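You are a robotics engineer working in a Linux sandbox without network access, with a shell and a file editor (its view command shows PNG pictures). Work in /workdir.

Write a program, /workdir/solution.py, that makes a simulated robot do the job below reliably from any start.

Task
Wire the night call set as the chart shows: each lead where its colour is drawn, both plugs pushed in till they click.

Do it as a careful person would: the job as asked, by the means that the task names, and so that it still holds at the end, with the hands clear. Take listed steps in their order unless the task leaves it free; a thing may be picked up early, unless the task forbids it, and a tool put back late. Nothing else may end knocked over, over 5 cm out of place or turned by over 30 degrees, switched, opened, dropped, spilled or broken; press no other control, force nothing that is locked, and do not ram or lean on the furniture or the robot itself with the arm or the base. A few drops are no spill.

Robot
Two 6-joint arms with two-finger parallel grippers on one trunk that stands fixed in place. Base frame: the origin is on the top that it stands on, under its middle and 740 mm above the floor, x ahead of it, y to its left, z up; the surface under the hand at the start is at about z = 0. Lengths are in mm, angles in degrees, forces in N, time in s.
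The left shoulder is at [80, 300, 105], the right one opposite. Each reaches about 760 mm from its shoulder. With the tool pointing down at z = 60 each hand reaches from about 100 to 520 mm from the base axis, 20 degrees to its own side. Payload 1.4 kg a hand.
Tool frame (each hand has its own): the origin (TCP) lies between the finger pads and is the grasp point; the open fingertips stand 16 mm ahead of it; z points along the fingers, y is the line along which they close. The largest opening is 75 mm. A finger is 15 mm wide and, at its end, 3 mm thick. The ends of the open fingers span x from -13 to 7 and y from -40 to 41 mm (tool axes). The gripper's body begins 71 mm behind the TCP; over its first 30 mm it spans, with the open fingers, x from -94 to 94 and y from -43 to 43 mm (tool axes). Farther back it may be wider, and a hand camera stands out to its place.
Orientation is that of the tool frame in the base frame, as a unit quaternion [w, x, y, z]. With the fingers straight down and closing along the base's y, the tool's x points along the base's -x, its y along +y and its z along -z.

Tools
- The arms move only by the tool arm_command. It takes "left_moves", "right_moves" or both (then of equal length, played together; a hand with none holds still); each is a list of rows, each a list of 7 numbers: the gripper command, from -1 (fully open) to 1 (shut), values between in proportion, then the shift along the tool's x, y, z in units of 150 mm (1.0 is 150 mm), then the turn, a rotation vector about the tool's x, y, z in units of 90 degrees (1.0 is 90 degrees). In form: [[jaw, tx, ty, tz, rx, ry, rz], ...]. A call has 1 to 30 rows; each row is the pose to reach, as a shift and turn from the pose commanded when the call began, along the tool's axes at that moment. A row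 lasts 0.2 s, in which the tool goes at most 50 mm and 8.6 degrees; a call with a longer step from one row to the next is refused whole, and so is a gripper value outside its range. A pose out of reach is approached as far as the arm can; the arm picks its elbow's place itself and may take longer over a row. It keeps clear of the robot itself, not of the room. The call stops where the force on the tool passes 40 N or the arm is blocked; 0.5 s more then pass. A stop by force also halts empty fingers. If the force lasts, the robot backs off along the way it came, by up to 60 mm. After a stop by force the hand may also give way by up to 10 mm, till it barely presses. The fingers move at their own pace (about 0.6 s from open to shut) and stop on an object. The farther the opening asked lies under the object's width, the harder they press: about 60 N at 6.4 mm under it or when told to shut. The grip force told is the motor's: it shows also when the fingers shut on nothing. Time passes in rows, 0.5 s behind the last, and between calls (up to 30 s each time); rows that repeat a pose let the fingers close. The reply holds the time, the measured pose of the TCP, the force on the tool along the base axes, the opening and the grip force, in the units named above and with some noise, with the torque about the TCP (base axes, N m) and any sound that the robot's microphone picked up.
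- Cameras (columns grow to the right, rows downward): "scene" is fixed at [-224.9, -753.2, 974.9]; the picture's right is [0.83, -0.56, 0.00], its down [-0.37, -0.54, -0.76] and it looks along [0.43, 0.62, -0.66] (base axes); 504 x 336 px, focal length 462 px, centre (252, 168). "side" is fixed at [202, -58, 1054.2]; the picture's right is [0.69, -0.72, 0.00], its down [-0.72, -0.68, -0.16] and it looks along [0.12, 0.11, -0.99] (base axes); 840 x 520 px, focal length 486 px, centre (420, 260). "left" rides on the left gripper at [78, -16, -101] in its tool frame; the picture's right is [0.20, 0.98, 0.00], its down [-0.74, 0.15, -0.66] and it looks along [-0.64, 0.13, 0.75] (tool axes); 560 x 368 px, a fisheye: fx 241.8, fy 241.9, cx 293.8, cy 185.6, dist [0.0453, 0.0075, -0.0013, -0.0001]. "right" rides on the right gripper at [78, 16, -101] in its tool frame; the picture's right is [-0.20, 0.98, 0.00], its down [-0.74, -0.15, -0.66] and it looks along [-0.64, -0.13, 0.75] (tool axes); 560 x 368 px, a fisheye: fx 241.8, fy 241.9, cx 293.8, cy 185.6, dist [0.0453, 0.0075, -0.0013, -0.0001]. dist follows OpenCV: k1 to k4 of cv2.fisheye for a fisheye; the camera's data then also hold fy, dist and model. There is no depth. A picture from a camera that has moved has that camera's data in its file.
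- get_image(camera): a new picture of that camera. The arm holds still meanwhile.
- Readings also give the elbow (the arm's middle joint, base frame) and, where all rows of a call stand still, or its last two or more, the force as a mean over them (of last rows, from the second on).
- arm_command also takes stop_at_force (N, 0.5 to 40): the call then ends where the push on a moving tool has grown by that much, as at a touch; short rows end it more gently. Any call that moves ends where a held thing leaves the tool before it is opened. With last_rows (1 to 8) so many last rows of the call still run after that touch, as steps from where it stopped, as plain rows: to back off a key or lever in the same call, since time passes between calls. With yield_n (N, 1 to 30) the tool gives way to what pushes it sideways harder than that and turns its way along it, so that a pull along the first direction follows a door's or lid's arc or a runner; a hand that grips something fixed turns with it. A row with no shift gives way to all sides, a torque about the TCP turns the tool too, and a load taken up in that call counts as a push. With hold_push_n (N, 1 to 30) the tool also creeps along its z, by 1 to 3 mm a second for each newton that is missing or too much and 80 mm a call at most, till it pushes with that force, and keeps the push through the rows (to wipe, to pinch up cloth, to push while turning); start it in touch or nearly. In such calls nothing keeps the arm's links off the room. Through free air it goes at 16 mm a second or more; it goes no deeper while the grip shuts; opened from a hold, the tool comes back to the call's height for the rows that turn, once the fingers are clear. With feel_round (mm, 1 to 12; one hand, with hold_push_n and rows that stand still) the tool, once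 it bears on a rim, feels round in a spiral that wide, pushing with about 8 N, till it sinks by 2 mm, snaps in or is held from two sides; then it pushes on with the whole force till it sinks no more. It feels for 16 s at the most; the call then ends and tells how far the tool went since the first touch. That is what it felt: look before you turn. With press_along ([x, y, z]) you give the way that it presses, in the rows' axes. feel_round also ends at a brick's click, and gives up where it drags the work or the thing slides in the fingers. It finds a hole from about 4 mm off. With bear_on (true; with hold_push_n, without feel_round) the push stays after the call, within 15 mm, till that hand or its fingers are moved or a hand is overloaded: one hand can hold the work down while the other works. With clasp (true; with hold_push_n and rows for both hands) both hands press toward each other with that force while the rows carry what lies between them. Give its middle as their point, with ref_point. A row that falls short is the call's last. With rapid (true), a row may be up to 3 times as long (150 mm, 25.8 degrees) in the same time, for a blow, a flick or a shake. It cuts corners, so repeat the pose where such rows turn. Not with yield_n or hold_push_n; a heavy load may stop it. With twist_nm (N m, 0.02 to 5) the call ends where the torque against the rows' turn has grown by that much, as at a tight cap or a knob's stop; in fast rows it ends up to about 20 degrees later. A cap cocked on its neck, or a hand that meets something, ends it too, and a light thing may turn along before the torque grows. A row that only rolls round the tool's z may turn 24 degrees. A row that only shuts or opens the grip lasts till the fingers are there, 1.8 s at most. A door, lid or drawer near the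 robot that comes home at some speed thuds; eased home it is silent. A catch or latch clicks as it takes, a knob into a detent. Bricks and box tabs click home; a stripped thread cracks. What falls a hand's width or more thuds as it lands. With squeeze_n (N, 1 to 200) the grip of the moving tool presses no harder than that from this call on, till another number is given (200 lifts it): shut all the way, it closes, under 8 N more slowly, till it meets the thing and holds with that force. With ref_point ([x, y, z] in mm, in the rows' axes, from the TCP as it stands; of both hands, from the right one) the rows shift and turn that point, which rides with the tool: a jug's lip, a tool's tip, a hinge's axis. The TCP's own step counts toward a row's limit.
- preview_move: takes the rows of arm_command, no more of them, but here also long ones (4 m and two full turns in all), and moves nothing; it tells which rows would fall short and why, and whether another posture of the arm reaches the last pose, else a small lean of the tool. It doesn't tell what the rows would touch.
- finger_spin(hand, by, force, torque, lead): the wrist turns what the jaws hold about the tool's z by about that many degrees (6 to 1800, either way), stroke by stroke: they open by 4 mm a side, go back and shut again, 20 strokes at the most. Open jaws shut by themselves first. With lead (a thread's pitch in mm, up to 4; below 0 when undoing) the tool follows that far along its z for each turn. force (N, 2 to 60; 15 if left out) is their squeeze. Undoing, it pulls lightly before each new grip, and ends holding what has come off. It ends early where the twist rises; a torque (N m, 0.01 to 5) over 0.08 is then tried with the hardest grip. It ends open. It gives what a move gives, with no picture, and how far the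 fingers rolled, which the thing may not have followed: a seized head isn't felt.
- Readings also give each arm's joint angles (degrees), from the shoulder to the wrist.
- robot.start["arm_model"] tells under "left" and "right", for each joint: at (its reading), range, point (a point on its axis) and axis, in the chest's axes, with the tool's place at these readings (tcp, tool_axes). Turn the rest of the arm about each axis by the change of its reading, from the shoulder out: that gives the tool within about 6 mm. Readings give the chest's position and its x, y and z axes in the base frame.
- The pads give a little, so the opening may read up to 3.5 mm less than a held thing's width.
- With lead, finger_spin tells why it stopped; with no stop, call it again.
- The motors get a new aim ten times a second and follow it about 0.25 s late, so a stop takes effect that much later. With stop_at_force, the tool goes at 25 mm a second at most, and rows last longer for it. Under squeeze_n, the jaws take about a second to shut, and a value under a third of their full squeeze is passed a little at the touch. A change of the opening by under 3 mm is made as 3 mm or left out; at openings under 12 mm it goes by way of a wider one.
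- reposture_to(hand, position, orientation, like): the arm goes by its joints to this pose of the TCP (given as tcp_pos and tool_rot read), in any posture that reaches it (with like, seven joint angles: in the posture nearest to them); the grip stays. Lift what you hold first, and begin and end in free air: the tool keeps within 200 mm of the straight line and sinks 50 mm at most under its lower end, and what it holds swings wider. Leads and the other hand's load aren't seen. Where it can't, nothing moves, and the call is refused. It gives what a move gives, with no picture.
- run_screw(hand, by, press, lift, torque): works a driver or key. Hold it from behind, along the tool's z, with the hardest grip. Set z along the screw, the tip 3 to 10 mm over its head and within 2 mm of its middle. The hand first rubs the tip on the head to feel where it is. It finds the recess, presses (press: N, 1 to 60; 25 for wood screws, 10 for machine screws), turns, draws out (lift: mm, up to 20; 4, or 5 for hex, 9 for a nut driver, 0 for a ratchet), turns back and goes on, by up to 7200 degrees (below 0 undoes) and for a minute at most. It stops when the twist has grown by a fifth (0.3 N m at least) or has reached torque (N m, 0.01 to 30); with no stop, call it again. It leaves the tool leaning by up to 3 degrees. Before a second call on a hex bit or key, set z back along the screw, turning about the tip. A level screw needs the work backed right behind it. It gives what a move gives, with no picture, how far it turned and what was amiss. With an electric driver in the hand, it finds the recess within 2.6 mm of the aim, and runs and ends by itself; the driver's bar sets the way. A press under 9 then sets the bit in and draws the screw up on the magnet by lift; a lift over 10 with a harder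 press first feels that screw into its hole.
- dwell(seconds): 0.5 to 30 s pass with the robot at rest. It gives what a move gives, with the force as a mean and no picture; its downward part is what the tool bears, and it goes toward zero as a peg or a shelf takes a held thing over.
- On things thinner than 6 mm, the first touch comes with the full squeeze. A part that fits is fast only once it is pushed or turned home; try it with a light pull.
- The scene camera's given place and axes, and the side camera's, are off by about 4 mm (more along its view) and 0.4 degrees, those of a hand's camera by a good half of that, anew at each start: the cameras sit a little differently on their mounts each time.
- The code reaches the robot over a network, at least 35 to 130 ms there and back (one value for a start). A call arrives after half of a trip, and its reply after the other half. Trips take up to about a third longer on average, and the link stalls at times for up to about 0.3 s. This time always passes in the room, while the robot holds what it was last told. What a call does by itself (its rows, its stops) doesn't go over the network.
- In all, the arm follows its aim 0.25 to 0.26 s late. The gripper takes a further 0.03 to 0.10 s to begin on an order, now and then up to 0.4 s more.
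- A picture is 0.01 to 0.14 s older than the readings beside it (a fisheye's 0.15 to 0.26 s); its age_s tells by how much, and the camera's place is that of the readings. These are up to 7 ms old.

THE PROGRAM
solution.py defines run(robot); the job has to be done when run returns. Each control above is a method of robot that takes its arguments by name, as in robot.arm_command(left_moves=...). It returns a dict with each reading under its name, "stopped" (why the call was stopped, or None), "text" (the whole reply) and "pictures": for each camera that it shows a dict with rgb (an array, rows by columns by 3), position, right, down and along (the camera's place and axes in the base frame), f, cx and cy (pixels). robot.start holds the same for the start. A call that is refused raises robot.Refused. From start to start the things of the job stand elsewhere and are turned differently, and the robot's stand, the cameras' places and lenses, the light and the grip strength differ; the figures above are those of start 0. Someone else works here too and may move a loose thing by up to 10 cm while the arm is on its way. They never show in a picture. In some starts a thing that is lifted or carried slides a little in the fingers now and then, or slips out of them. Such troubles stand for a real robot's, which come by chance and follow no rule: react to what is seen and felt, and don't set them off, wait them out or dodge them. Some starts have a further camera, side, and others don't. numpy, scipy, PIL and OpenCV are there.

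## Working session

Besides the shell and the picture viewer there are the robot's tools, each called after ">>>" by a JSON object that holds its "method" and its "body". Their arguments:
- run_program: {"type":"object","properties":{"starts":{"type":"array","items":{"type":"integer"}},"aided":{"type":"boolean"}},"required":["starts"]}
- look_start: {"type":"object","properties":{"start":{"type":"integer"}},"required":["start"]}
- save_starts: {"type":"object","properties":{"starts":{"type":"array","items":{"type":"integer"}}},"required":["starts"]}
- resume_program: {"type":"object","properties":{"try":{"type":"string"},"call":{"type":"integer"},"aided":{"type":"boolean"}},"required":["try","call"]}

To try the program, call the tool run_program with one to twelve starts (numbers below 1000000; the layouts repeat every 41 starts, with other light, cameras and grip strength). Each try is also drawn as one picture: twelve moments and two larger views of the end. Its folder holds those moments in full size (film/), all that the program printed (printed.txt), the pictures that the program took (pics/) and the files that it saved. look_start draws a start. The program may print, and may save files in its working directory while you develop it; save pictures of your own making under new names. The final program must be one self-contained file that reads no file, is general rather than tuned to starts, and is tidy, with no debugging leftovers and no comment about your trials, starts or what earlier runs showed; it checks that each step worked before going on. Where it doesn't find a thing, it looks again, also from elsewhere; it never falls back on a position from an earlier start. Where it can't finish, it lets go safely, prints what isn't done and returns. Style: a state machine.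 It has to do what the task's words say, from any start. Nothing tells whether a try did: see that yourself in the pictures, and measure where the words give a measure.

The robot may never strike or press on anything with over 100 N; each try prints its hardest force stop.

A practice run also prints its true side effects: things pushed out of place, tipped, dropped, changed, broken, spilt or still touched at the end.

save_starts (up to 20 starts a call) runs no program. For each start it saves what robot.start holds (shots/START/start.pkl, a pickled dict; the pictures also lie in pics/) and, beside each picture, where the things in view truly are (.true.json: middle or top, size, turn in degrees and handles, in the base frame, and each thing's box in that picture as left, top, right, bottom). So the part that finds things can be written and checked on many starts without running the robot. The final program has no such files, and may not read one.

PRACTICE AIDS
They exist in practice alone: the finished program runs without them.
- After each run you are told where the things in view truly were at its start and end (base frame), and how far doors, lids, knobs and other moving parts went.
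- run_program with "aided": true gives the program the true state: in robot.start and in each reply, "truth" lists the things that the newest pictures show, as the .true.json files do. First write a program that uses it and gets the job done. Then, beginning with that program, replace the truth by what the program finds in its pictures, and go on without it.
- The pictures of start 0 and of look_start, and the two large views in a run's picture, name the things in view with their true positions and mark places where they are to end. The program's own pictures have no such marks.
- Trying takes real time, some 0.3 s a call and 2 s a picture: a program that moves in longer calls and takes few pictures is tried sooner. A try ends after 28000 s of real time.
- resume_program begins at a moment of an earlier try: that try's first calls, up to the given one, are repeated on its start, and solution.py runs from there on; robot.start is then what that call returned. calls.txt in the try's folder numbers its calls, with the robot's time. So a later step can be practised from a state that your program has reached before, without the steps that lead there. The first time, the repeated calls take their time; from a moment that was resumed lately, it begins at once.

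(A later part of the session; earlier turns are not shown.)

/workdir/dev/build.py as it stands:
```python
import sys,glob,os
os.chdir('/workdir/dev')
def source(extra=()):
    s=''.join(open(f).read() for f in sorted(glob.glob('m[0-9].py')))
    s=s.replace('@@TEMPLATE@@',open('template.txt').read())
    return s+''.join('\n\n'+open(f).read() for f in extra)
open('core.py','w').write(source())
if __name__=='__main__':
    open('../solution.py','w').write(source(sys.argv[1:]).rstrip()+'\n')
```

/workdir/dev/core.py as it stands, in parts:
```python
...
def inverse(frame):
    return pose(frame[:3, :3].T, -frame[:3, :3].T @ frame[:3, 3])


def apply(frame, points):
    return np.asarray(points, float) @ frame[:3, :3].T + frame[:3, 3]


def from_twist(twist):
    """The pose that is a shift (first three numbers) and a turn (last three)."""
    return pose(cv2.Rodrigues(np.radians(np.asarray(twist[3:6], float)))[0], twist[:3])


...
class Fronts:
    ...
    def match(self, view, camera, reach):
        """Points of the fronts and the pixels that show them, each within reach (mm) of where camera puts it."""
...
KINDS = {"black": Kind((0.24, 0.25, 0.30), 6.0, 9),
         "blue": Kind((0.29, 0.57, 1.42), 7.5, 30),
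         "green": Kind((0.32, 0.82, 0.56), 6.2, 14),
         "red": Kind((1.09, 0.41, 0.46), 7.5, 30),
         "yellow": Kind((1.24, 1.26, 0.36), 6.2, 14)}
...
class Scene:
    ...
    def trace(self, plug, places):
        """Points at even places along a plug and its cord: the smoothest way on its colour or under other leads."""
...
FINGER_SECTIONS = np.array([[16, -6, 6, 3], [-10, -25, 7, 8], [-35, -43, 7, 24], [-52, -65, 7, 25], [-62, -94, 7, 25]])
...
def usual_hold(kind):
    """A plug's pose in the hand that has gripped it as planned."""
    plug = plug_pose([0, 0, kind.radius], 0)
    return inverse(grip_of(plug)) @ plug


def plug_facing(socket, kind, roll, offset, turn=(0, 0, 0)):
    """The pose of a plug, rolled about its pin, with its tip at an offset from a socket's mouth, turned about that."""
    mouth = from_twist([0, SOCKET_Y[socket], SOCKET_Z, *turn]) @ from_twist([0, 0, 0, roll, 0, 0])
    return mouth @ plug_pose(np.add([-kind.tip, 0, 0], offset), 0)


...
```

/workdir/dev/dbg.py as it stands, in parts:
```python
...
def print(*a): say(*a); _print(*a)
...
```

View /tmp/a.png

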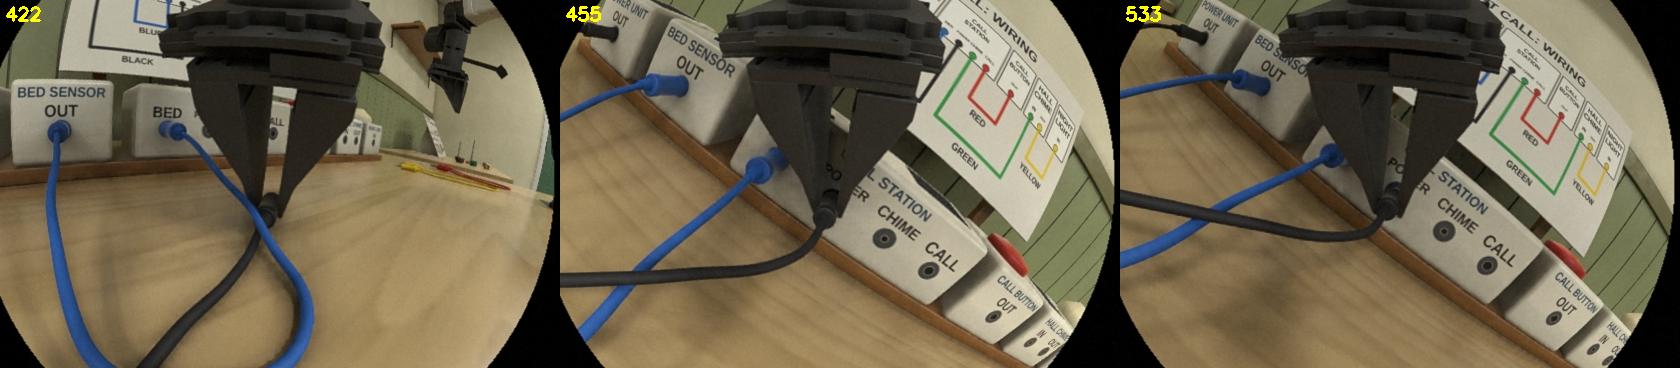

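```bash
cd /workdir/dev; python3 - <<'E'
import glob,re,numpy as np,core as C
rows=[]
sec=np.linspace(C.FINGER_SECTIONS[:-1], C.FINGER_SECTIONS[1:], 20).reshape(-1, 4)
for f in sorted(glob.glob('../runs/0[34]*/trace.txt')+glob.glob('../runs/02[5-9]*/trace.txt')):
    cur=None;held=None
    for l in open(f):
        m=re.search(r'choose: (\w+) (\w+)\(.*SOCKET (\d)',l)
        if m: cur=m.groups(); held=None
        m=re.search(r'inspect: held \[(.*?)\] w (\S+) roll (\S+)',l)
        if m and m[3]!='None': held=np.array(m[1].split(),float); w=float(m[2]); roll=float(m[3]); click=False; mx=0
        m=re.match(r'\s+lean (\S+) (\S+) -> (\S+)',l)
        if m:
            if not click: mx=max(mx,float(m[2]))
            click|='CLICK' in l
        if ' press:' in l and cur and held is not None and (click or mx>11):
            k=C.KINDS[cur[1]]; H=C.usual_hold(k)@C.from_twist(held)
            tool=C.plug_facing(int(cur[2]),k,roll,[k.pin,0,0])@C.inverse(H)
            P=C.apply(tool,np.array([[fr,s*(w/2+t*th),z] for z,fr,b,th in sec for s in(1,-1) for t in (0,.5,1)]))
            d=np.hypot(np.minimum(P[:,0],0),np.maximum(P[:,2]-82,0)).min()
            rows.append((round(d,1),cur,held[[0,2,4]].tolist(),roll,mx,click,f[8:-10]))
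rows.sort(key=lambda r:r[0])
print(len(rows))
for r in rows[:22]: print(r)
print([ (i,r) for i,r in enumerate(rows) if not r[5]])
print(np.percentile([r[0] for r in rows],[1,5,25,50,75]))
E
```

```text
490
(np.float64(0.7), ('left', 'black', '0'), [-2.2, -0.1, -2.0], -38.0, 13.0, True, '025_start10')
(np.float64(1.1), ('left', 'black', '0'), [-1.9, -0.8, -2.1], -38.0, 10.0, True, '028_start25')
(np.float64(1.2), ('left', 'black', '0'), [-2.4, -0.5, -1.6], -38.0, 10.0, True, '029_start777')
(np.float64(1.2), ('left', 'black', '0'), [-0.8, -0.4, -2.6], -38.0, 13.0, True, '033_start139')
(np.float64(1.5), ('left', 'black', '0'), [-0.6, -1.1, -2.7], -38.0, 13.0, True, '028_start23')
(np.float64(1.7), ('left', 'black', '0'), [0.1, -0.1, -2.8], -38.0, 13.0, True, '028_start22')
(np.float64(1.7), ('left', 'black', '0'), [-1.4, -0.4, -1.8], -38.0, 13.0, True, '031_start58')
(np.float64(1.7), ('left', 'black', '0'), [-0.8, -0.0, -2.1], -38.0, 10.0, True, '031_start66')
(np.float64(1.9), ('left', 'black', '0'), [-0.3, -0.3, -2.4], -38.0, 13.0, True, '041_start12594')
(np.float64(2.0), ('left', 'black', '0'), [-0.5, -0.3, -2.2], -38.0, 13.0, True, '032_start99')
(np.float64(2.1), ('left', 'blue', '1'), [-2.8, 0.5, -5.7], -10.0, 13.0, True, '031_start57')
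(np.float64(2.1), ('left', 'black', '0'), [-0.6, -0.3, -2.0], -38.0, 13.0, True, '032_start104')
(np.float64(2.3), ('left', 'green', '4'), [-5.8, -0.4, -1.3], -20.0, 13.0, True, '025_start10')
(np.float64(2.3), ('left', 'black', '0'), [-0.0, -0.0, -2.3], -38.0, 16.0, True, '041_start13056')
(np.float64(2.4), ('left', 'black', '0'), [-1.1, -0.0, -1.4], -38.0, 10.0, True, '025_start9')
(np.float64(2.4), ('left', 'black', '0'), [-0.9, -0.4, -1.6], -38.0, 13.0, True, '031_start57')
(np.float64(2.4), ('left', 'black', '0'), [0.3, 0.1, -2.4], -38.0, 13.0, True, '041_start12342')
(np.float64(2.5), ('left', 'black', '0'), [-3.2, -1.0, 0.0], -38.0, 13.0, True, '033_start135')
(np.float64(2.6), ('right', 'yellow', '9'), [-8.3, 2.6, 6.6], 38.0, 26.0, False, '025_start12')
(np.float64(2.6), ('left', 'black', '0'), [-0.8, -0.2, -1.5], -38.0, 13.0, True, '027_start21')
(np.float64(2.6), ('left', 'black', '0'), [-0.5, -0.1, -1.6], -38.0, 10.0, True, '028_start28')
(np.float64(2.6), ('left', 'black', '3'), [-4.0, -2.2, -2.2], -30.0, 21.0, False, '041_start12594')
[(18, (np.float64(2.6), ('right', 'yellow', '9'), [-8.3, 2.6, 6.6], 38.0, 26.0, False, '025_start12')), (21, (np.float64(2.6), ('left', 'black', '3'), [-4.0, -2.2, -2.2], -30.0, 21.0, False, '041_start12594')), (22, (np.float64(2.6), ('left', 'black', '3'), [-4.0, -2.2, -2.2], -30.0, 21.0, False, '041_start12594')), (44, (np.float64(3.8), ('left', 'blue', '1'), [-1.4, -0.3, 0.6], -38.0, 22.0, False, '030_start25')), (124, (np.float64(4.7), ('right', 'red', '5'), [-1.0, -0.9, 0.8], 38.0, 25.0, False, '030_start25'))]
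[1.678 2.7   4.7   5.7   6.875]
```

```bash
cd /workdir/dev; python3 build.py; mkdir -p old/v38; cp m?.py template.txt ../solution.py old/v38/; md5sum ../solution.py; python3 -m py_compile ../solution.py && echo ok; grep -c "Spy\|INJECT\|pickle" ../solution.py; rm -f ../runs/041_*/log.pkl; free -m
```

```text
e7707d33358ed216f1c033b298229bf7  ../solution.py
ok
0
               total        used        free      shared  buff/cache   available
Mem:            3984         380        3344          13         512        3603
Swap:              0           0           0
```

>>> {"method": "run_program", "body": {"starts": [30,31,32,33,34,36,37,38,40]}}

```text
start 30: the program ran to its end; ended at 965 s after 701 calls; force stops 0; side effects: none; picture: runs/042_start30/film.png
truly, at the start (base frame, mm): black lead middle [272.0, 96.0, 4.0]; black plug middle [387.0, 67.0, 6.0], turned -122.0 degrees; black plug middle [350.0, 9.0, 6.0], turned -124.0 degrees; blue lead middle [248.0, -126.0, 3.0]; blue plug middle [352.0, -51.0, 8.0], turned -67.0 degrees; blue plug middle [374.0, -115.0, 8.0], turned -71.0 degrees; red lead middle [271.0, 174.0, 3.0]; red plug middle [401.0, 199.0, 8.0], turned -93.0 degrees; red plug middle [387.0, 130.0, 8.0], turned -94.0 degrees; green lead middle [308.0, 306.0, 2.0]; green plug middle [428.0, 307.0, 6.0], turned -106.0 degrees; green plug middle [409.0, 242.0, 6.0], turned -106.0 degrees; yellow lead middle [241.0, -243.0, 5.0]; yellow plug middle [359.0, -248.0, 6.0], turned 96.0 degrees; yellow plug middle [322.0, -304.0, 7.0], turned 40.0 degrees
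truly, at the end (base frame, mm): black lead middle [365.0, 243.0, 28.0]; black plug middle [460.0, 365.0, 43.0], turned -88.0 degrees; black plug middle [460.0, 125.0, 42.0], turned -91.0 degrees; blue lead middle [350.0, 210.0, 22.0]; blue plug middle [470.0, 260.0, 42.0], turned -90.0 degrees; blue plug middle [470.0, 168.0, 42.0], turned -90.0 degrees; red lead middle [351.0, -11.0, 19.0]; red plug middle [470.0, 36.0, 42.0], turned -90.0 degrees; red plug middle [470.0, -55.0, 42.0], turned -90.0 degrees; green lead middle [362.0, -32.0, 24.0]; green plug middle [462.0, 80.0, 42.0], turned -90.0 degrees; green plug middle [462.0, -139.0, 42.0], turned -89.0 degrees; yellow lead middle [349.0, -220.0, 27.0]; yellow plug middle [462.0, -265.0, 42.0], turned 89.0 degrees; yellow plug middle [461.0, -181.0, 42.0], turned 90.0 degrees
All five leads are wired as the chart shows.

start 31: the program ran to its end; ended at 839 s after 639 calls; force stops 0; side effects: none; picture: runs/042_start31/film.png
truly, at the start (base frame, mm): black lead middle [311.0, 114.0, 2.0]; black plug middle [427.0, 150.0, 6.0], turned -95.0 degrees; black plug middle [420.0, 82.0, 6.0], turned -95.0 degrees; blue lead middle [229.0, -136.0, 3.0]; blue plug middle [316.0, -44.0, 8.0], turned -59.0 degrees; blue plug middle [352.0, -102.0, 8.0], turned -59.0 degrees; red lead middle [210.0, 175.0, 3.0]; red plug middle [327.0, 227.0, 8.0], turned -82.0 degrees; red plug middle [337.0, 159.0, 8.0], turned -82.0 degrees; green lead middle [304.0, 369.0, 2.0]; green plug middle [423.0, 385.0, 6.0], turned -99.0 degrees; green plug middle [412.0, 318.0, 6.0], turned -99.0 degrees; yellow lead middle [277.0, -273.0, 2.0]; yellow plug middle [385.0, -221.0, 6.0], turned -81.0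 degrees; yellow plug middle [397.0, -288.0, 6.0], turned -81.0 degrees
truly, at the end (base frame, mm): black lead middle [365.0, 239.0, 28.0]; black plug middle [460.0, 365.0, 42.0], turned -90.0 degrees; black plug middle [460.0, 125.0, 42.0], turned -91.0 degrees; blue lead middle [350.0, 210.0, 22.0]; blue plug middle [470.0, 260.0, 42.0], turned -90.0 degrees; blue plug middle [470.0, 168.0, 42.0], turned -90.0 degrees; red lead middle [350.0, -8.0, 19.0]; red plug middle [470.0, 36.0, 42.0], turned -90.0 degrees; red plug middle [470.0, -55.0, 42.0], turned -90.0 degrees; green lead middle [361.0, -32.0, 24.0]; green plug middle [461.0, 80.0, 42.0], turned -90.0 degrees; green plug middle [462.0, -139.0, 42.0], turned -90.0 degrees; yellow lead middle [350.0, -215.0, 25.0]; yellow plug middle [462.0, -181.0, 42.0], turned -90.0 degrees; yellow plug middle [462.0, -265.0, 42.0], turned -91.0 degrees
All five leads are wired as the chart shows.

start 32: the program ran to its end; ended at 857 s after 657 calls; force stops 0; side effects: none; picture: runs/042_start32/film.png
truly, at the start (base frame, mm): black lead middle [286.0, 30.0, 2.0]; black plug middle [405.0, 71.0, 6.0], turned -83.0 degrees; black plug middle [390.0, 4.0, 6.0], turned -82.0 degrees; blue lead middle [250.0, -69.0, 3.0]; blue plug middle [364.0, -33.0, 8.0], turned -90.0 degrees; blue plug middle [382.0, -101.0, 8.0], turned -96.0 degrees; red lead middle [221.0, 163.0, 3.0]; red plug middle [345.0, 195.0, 8.0], turned -91.0 degrees; red plug middle [344.0, 126.0, 8.0], turned -91.0 degrees; green lead middle [252.0, 316.0, 2.0]; green plug middle [362.0, 361.0, 6.0], turned -84.0 degrees; green plug middle [369.0, 294.0, 6.0], turned -84.0 degrees; yellow lead middle [285.0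, -226.0, 2.0]; yellow plug middle [377.0, -149.0, 6.0], turned -67.0 degrees; yellow plug middle [404.0, -211.0, 6.0], turned -67.0 degrees
truly, at the end (base frame, mm): black lead middle [365.0, 243.0, 28.0]; black plug middle [460.0, 365.0, 43.0], turned -89.0 degrees; black plug middle [460.0, 125.0, 43.0], turned -91.0 degrees; blue lead middle [350.0, 211.0, 22.0]; blue plug middle [470.0, 260.0, 42.0], turned -90.0 degrees; blue plug middle [470.0, 168.0, 42.0], turned -90.0 degrees; red lead middle [350.0, -15.0, 21.0]; red plug middle [470.0, 36.0, 42.0], turned -90.0 degrees; red plug middle [470.0, -55.0, 42.0], turned -90.0 degrees; green lead middle [361.0, -31.0, 27.0]; green plug middle [462.0, 80.0, 42.0], turned -90.0 degrees; green plug middle [462.0, -139.0, 42.0], turned -90.0 degrees; yellow lead middle [350.0, -215.0, 26.0]; yellow plug middle [462.0, -181.0, 42.0], turned -90.0 degrees; yellow plug middle [462.0, -265.0, 42.0], turned -91.0 degrees
All five leads are wired as the chart shows.

start 33: the program ran to its end; ended at 960 s after 711 calls; force stops 0; side effects: none; picture: runs/042_start33/film.png
truly, at the start (base frame, mm): black lead middle [310.0, -66.0, 3.0]; black plug middle [404.0, 1.0, 6.0], turned -69.0 degrees; black plug middle [430.0, -62.0, 6.0], turned -75.0 degrees; blue lead middle [219.0, -99.0, 3.0]; blue plug middle [337.0, -50.0, 8.0], turned -79.0 degrees; blue plug middle [345.0, -116.0, 8.0], turned -83.0 degrees; red lead middle [242.0, 186.0, 4.0]; red plug middle [370.0, 189.0, 7.0], turned -101.0 degrees; red plug middle [354.0, 123.0, 8.0], turned -105.0 degrees; green lead middle [233.0, 285.0, 5.0]; green plug middle [311.0, 377.0, 6.0], turned -57.0 degrees; green plug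 middle [347.0, 320.0, 6.0], turned -58.0 degrees; yellow lead middle [282.0, -189.0, 2.0]; yellow plug middle [400.0, -166.0, 6.0], turned -95.0 degrees; yellow plug middle [393.0, -234.0, 6.0], turned -95.0 degrees
truly, at the end (base frame, mm): black lead middle [365.0, 240.0, 26.0]; black plug middle [460.0, 365.0, 42.0], turned -89.0 degrees; black plug middle [460.0, 124.0, 42.0], turned -91.0 degrees; blue lead middle [350.0, 210.0, 21.0]; blue plug middle [470.0, 260.0, 42.0], turned -90.0 degrees; blue plug middle [470.0, 168.0, 42.0], turned -90.0 degrees; red lead middle [350.0, -8.0, 19.0]; red plug middle [470.0, 36.0, 42.0], turned -90.0 degrees; red plug middle [470.0, -55.0, 42.0], turned -90.0 degrees; green lead middle [361.0, -31.0, 24.0]; green plug middle [462.0, 80.0, 42.0], turned -90.0 degrees; green plug middle [462.0, -139.0, 42.0], turned -90.0 degrees; yellow lead middle [349.0, -222.0, 24.0]; yellow plug middle [462.0, -181.0, 42.0], turned -90.0 degrees; yellow plug middle [462.0, -265.0, 42.0], turned -90.0 degrees
All five leads are wired as the chart shows.

start 34: the program ran to its end; ended at 937 s after 701 calls; force stops 0; side effects: none; picture: runs/042_start34/film.png
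truly, at the start (base frame, mm): black lead middle [302.0, 130.0, 3.0]; black plug middle [416.0, 112.0, 6.0], turned -114.0 degrees; black plug middle [390.0, 50.0, 6.0], turned -116.0 degrees; blue lead middle [282.0, -54.0, 3.0]; blue plug middle [402.0, -98.0, 8.0], turned -126.0 degrees; blue plug middle [363.0, -153.0, 8.0], turned -126.0 degrees; red lead middle [213.0, 136.0, 4.0]; red plug middle [332.0, 172.0, 8.0], turned -91.0 degrees; red plug middle [339.0, 117.0, 8.0], turned -82.0 degrees; green lead middle [317.0, 240.0, 2.0]; green plug middle [432.0, 275.0, 6.0], turned -90.0 degrees; green plug middle [433.0, 207.0, 6.0], turned -90.0 degrees; yellow lead middle [303.0, -174.0, 2.0]; yellow plug middle [416.0, -215.0, 6.0], turned -127.0 degrees; yellow plug middle [375.0, -270.0, 6.0], turned -127.0 degrees
truly, at the end (base frame, mm): black lead middle [367.0, 197.0, 30.0]; black plug middle [460.0, 75.0, 42.0], turned 89.0 degrees; black plug middle [460.0, 315.0, 43.0], turned 92.0 degrees; blue lead middle [350.0, 163.0, 22.0]; blue plug middle [470.0, 210.0, 42.0], turned -90.0 degrees; blue plug middle [470.0, 118.0, 42.0], turned -90.0 degrees; red lead middle [358.0, -62.0, 36.0]; red plug middle [470.0, -14.0, 42.0], turned -90.0 degrees; red plug middle [470.0, -105.0, 42.0], turned -89.0 degrees; green lead middle [360.0, -84.0, 39.0]; green plug middle [462.0, 30.0, 42.0], turned -90.0 degrees; green plug middle [462.0, -189.0, 42.0], turned -90.0 degrees; yellow lead middle [350.0, -264.0, 26.0]; yellow plug middle [462.0, -231.0, 42.0], turned -90.0 degrees; yellow plug middle [462.0, -315.0, 42.0], turned -91.0 degrees
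All five leads are wired as the chart shows.

start 36: the program ran to its end; ended at 876 s after 665 calls; force stops 0; side effects: none; picture: runs/042_start36/film.png
truly, at the start (base frame, mm): black lead middle [273.0, 52.0, 2.0]; black plug middle [389.0, 37.0, 6.0], turned -114.0 degrees; black plug middle [361.0, -25.0, 6.0], turned -114.0 degrees; blue lead middle [159.0, -54.0, 3.0]; blue plug middle [277.0, -6.0, 8.0], turned -84.0 degrees; blue plug middle [285.0, -74.0, 8.0], turned -84.0 degrees; red lead middle [243.0, 216.0, 3.0]; red plug middle [367.0, 248.0, 8.0], turned -91.0 degrees; red plug middle [366.0, 180.0, 8.0], turned -91.0 degrees; green lead middle [289.0, 414.0, 2.0]; green plug middle [407.0, 395.0, 6.0], turned -116.0 degrees; green plug middle [377.0, 333.0, 6.0], turned -116.0 degrees; yellow lead middle [307.0, -246.0, 2.0]; yellow plug middle [394.0, -162.0, 6.0], turned -63.0 degrees; yellow plug middle [425.0, -223.0, 6.0], turned -63.0 degrees
truly, at the end (base frame, mm): black lead middle [365.0, 242.0, 27.0]; black plug middle [460.0, 365.0, 43.0], turned -88.0 degrees; black plug middle [460.0, 124.0, 42.0], turned -91.0 degrees; blue lead middle [350.0, 210.0, 21.0]; blue plug middle [470.0, 260.0, 42.0], turned -90.0 degrees; blue plug middle [470.0, 168.0, 42.0], turned -90.0 degrees; red lead middle [350.0, -7.0, 19.0]; red plug middle [470.0, 36.0, 42.0], turned -90.0 degrees; red plug middle [469.0, -55.0, 42.0], turned -90.0 degrees; green lead middle [361.0, -31.0, 25.0]; green plug middle [462.0, 80.0, 42.0], turned -90.0 degrees; green plug middle [462.0, -139.0, 42.0], turned -91.0 degrees; yellow lead middle [350.0, -221.0, 23.0]; yellow plug middle [462.0, -181.0, 43.0], turned -91.0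 degrees; yellow plug middle [462.0, -265.0, 42.0], turned -90.0 degrees
All five leads are wired as the chart shows.

start 37: the program ran to its end; ended at 931 s after 688 calls; force stops 0; side effects: none; picture: runs/042_start37/film.png
truly, at the start (base frame, mm): black lead middle [243.0, -42.0, 2.0]; black plug middle [350.0, 7.0, 6.0], turned -83.0 degrees; black plug middle [359.0, -61.0, 6.0], turned -83.0 degrees; blue lead middle [268.0, -201.0, 4.0]; blue plug middle [374.0, -130.0, 8.0], turned -71.0 degrees; blue plug middle [395.0, -194.0, 8.0], turned -72.0 degrees; red lead middle [243.0, 69.0, 3.0]; red plug middle [354.0, 133.0, 8.0], turned -76.0 degrees; red plug middle [370.0, 67.0, 8.0], turned -76.0 degrees; green lead middle [277.0, 192.0, 2.0]; green plug middle [371.0, 267.0, 6.0], turned -68.0 degrees; green plug middle [397.0, 204.0, 6.0], turned -68.0 degrees; yellow lead middle [207.0, -270.0, 3.0]; yellow plug middle [323.0, -248.0, 7.0], turned -97.0 degrees; yellow plug middle [320.0, -313.0, 6.0], turned -95.0 degrees
truly, at the end (base frame, mm): black lead middle [365.0, 143.0, 26.0]; black plug middle [460.0, 265.0, 42.0], turned -89.0 degrees; black plug middle [460.0, 24.0, 42.0], turned -90.0 degrees; blue lead middle [350.0, 115.0, 20.0]; blue plug middle [470.0, 160.0, 42.0], turned -90.0 degrees; blue plug middle [470.0, 68.0, 42.0], turned -90.0 degrees; red lead middle [356.0, -117.0, 35.0]; red plug middle [469.0, -64.0, 42.0], turned -90.0 degrees; red plug middle [470.0, -155.0, 42.0], turned -90.0 degrees; green lead middle [359.0, -132.0, 42.0]; green plug middle [462.0, -20.0, 42.0], turned -89.0 degrees; green plug middle [462.0, -239.0, 42.0], turned -91.0 degrees; yellow lead middle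 [350.0, -312.0, 23.0]; yellow plug middle [462.0, -281.0, 42.0], turned -90.0 degrees; yellow plug middle [462.0, -365.0, 42.0], turned -91.0 degrees
All five leads are wired as the chart shows.

start 38: the program ran to its end; ended at 872 s after 641 calls; force stops 0; side effects: none; picture: runs/042_start38/film.png
truly, at the start (base frame, mm): black lead middle [277.0, 2.0, 2.0]; black plug middle [394.0, 17.0, 6.0], turned -100.0 degrees; black plug middle [382.0, -51.0, 6.0], turned -100.0 degrees; blue lead middle [198.0, -140.0, 3.0]; blue plug middle [301.0, -64.0, 8.0], turned -69.0 degrees; blue plug middle [325.0, -128.0, 8.0], turned -69.0 degrees; red lead middle [202.0, 217.0, 3.0]; red plug middle [326.0, 217.0, 8.0], turned -107.0 degrees; red plug middle [311.0, 143.0, 8.0], turned -110.0 degrees; green lead middle [275.0, 283.0, 4.0]; green plug middle [384.0, 336.0, 6.0], turned -81.0 degrees; green plug middle [393.0, 267.0, 6.0], turned -82.0 degrees; yellow lead middle [311.0, -293.0, 2.0]; yellow plug middle [418.0, -239.0, 6.0], turned -80.0 degrees; yellow plug middle [430.0, -306.0, 6.0], turned -80.0 degrees
truly, at the end (base frame, mm): black lead middle [365.0, 243.0, 28.0]; black plug middle [460.0, 365.0, 43.0], turned -88.0 degrees; black plug middle [460.0, 125.0, 42.0], turned -91.0 degrees; blue lead middle [350.0, 213.0, 21.0]; blue plug middle [470.0, 260.0, 42.0], turned -90.0 degrees; blue plug middle [470.0, 168.0, 42.0], turned -90.0 degrees; red lead middle [351.0, -7.0, 19.0]; red plug middle [470.0, 36.0, 42.0], turned -90.0 degrees; red plug middle [470.0, -55.0, 42.0], turned -90.0 degrees; green lead middle [362.0, -31.0, 24.0]; green plug middle [462.0, 80.0, 42.0], turned -90.0 degrees; green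 plug middle [462.0, -139.0, 42.0], turned -90.0 degrees; yellow lead middle [350.0, -215.0, 25.0]; yellow plug middle [462.0, -181.0, 42.0], turned -90.0 degrees; yellow plug middle [462.0, -265.0, 42.0], turned -90.0 degrees
All five leads are wired as the chart shows.

start 40: the program ran to its end; ended at 819 s after 595 calls; force stops 0; side effects: none; picture: runs/042_start40/film.png
truly, at the start (base frame, mm): black lead middle [263.0, -149.0, 2.0]; black plug middle [372.0, -105.0, 6.0], turned -84.0 degrees; black plug middle [378.0, -172.0, 6.0], turned -84.0 degrees; blue lead middle [231.0, -307.0, 3.0]; blue plug middle [356.0, -281.0, 8.0], turned -94.0 degrees; blue plug middle [351.0, -349.0, 8.0], turned -94.0 degrees; red lead middle [228.0, 0.0, 3.0]; red plug middle [354.0, 17.0, 8.0], turned -98.0 degrees; red plug middle [345.0, -50.0, 8.0], turned -98.0 degrees; green lead middle [130.0, 67.0, 3.0]; green plug middle [250.0, 67.0, 6.0], turned -107.0 degrees; green plug middle [231.0, 1.0, 7.0], turned -106.0 degrees; yellow lead middle [154.0, -442.0, 2.0]; yellow plug middle [257.0, -379.0, 6.0], turned -75.0 degrees; yellow plug middle [274.0, -445.0, 6.0], turned -75.0 degrees
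truly, at the end (base frame, mm): black lead middle [365.0, 43.0, 26.0]; black plug middle [460.0, 165.0, 42.0], turned -89.0 degrees; black plug middle [460.0, -76.0, 42.0], turned -90.0 degrees; blue lead middle [350.0, 13.0, 20.0]; blue plug middle [470.0, 60.0, 42.0], turned -90.0 degrees; blue plug middle [470.0, -32.0, 42.0], turned -90.0 degrees; red lead middle [350.0, -199.0, 24.0]; red plug middle [470.0, -164.0, 42.0], turned -90.0 degrees; red plug middle [470.0, -255.0, 42.0], turned -90.0 degrees; green lead middle [362.0, -224.0, 26.0]; green plug middle [462.0, -120.0, 42.0], turned -90.0 degrees; green plug middle [462.0, -339.0, 42.0], turned -91.0 degrees; yellow lead middle [349.0, -416.0, 25.0]; yellow plug middle [462.0, -381.0, 42.0], turned -90.0 degrees; yellow plug middle [462.0, -465.0, 42.0], turned -91.0 degrees
All five leads are wired as the chart shows.
```

View /workdir/runs/042_start40/film.png

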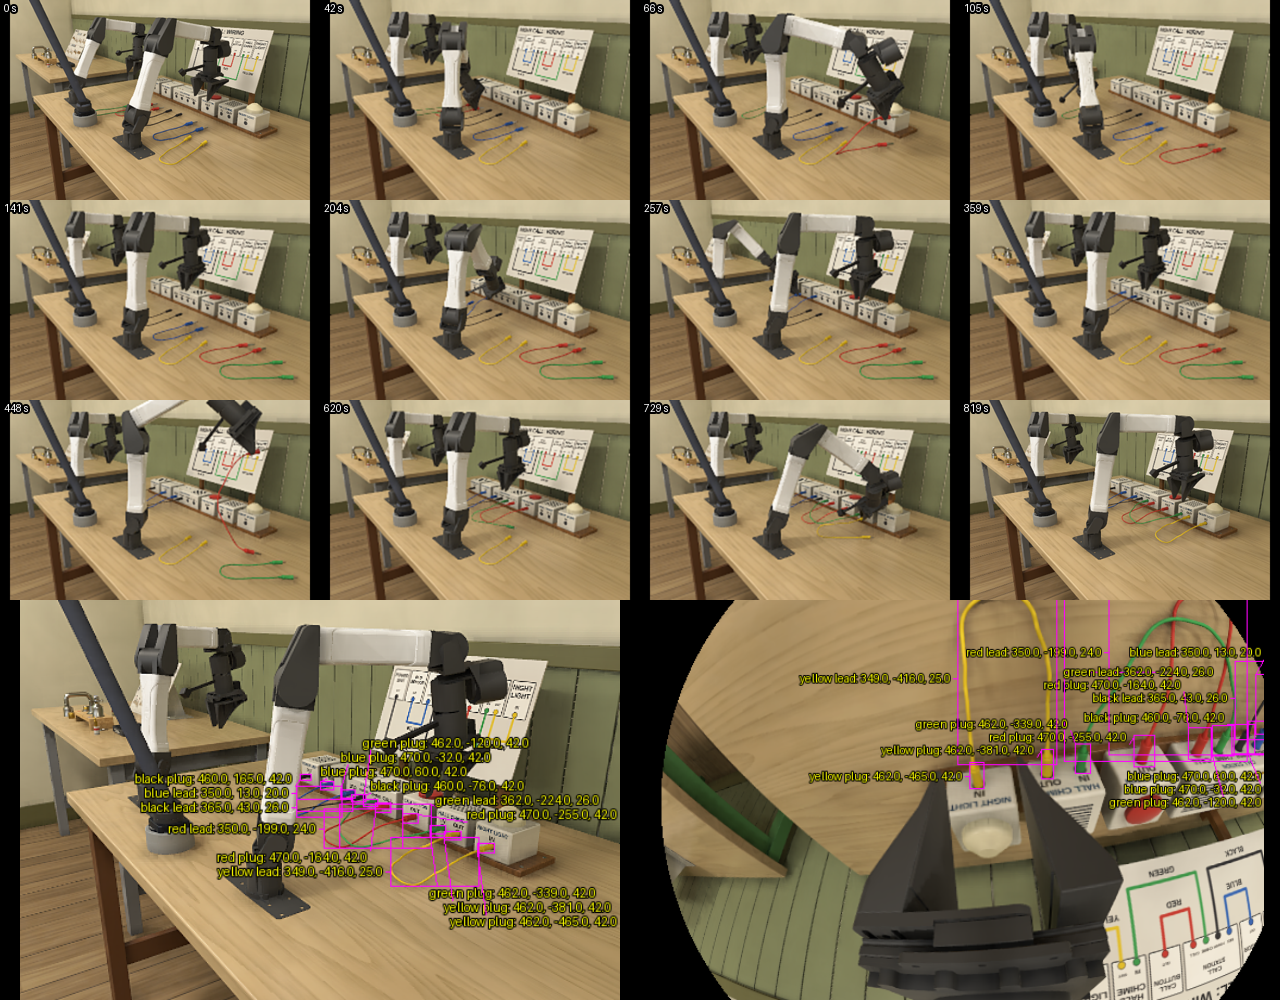

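View /workdir/runs/042_start34/film.png

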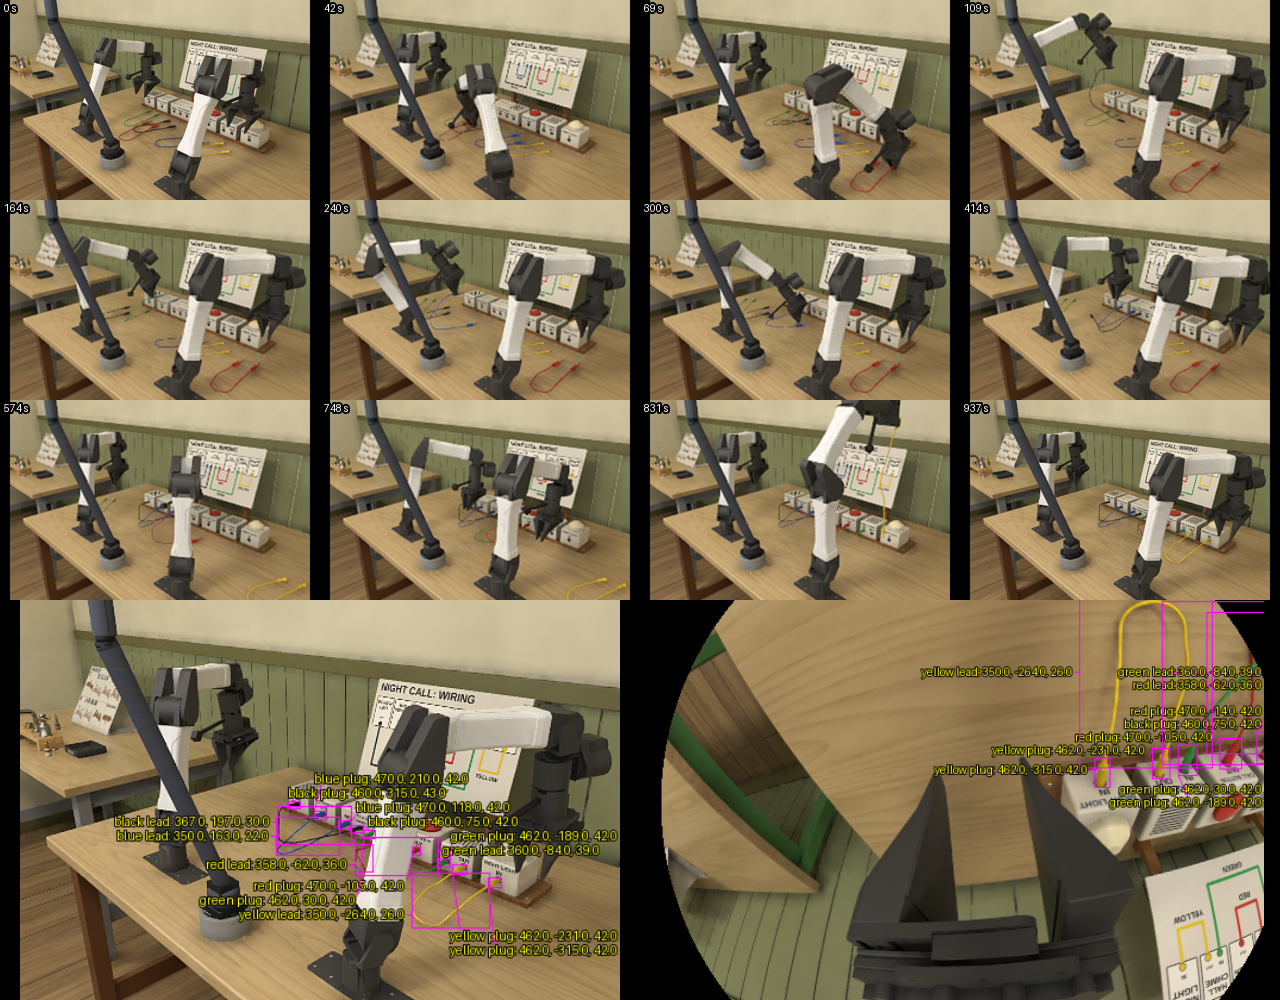

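```bash
cd /workdir; python3 -c "
import os
tried={int(d.split('start')[1]) for d in os.listdir('runs') if 'start' in d}
S=[41*k+l for k,l in zip((517,1290,2764,4001,7733,9120,11007,13456,15999,18222,20480,23111),(12,25,0,16,17,8,35,39,3,13,29,5))]
print(S,[s%41 for s in S],tried&set(S))"
```

```text
[21209, 52915, 113324, 164057, 317070, 373928, 451322, 551735, 655962, 747115, 839709, 947556] [12, 25, 0, 16, 17, 8, 35, 39, 3, 13, 29, 5] set()
```

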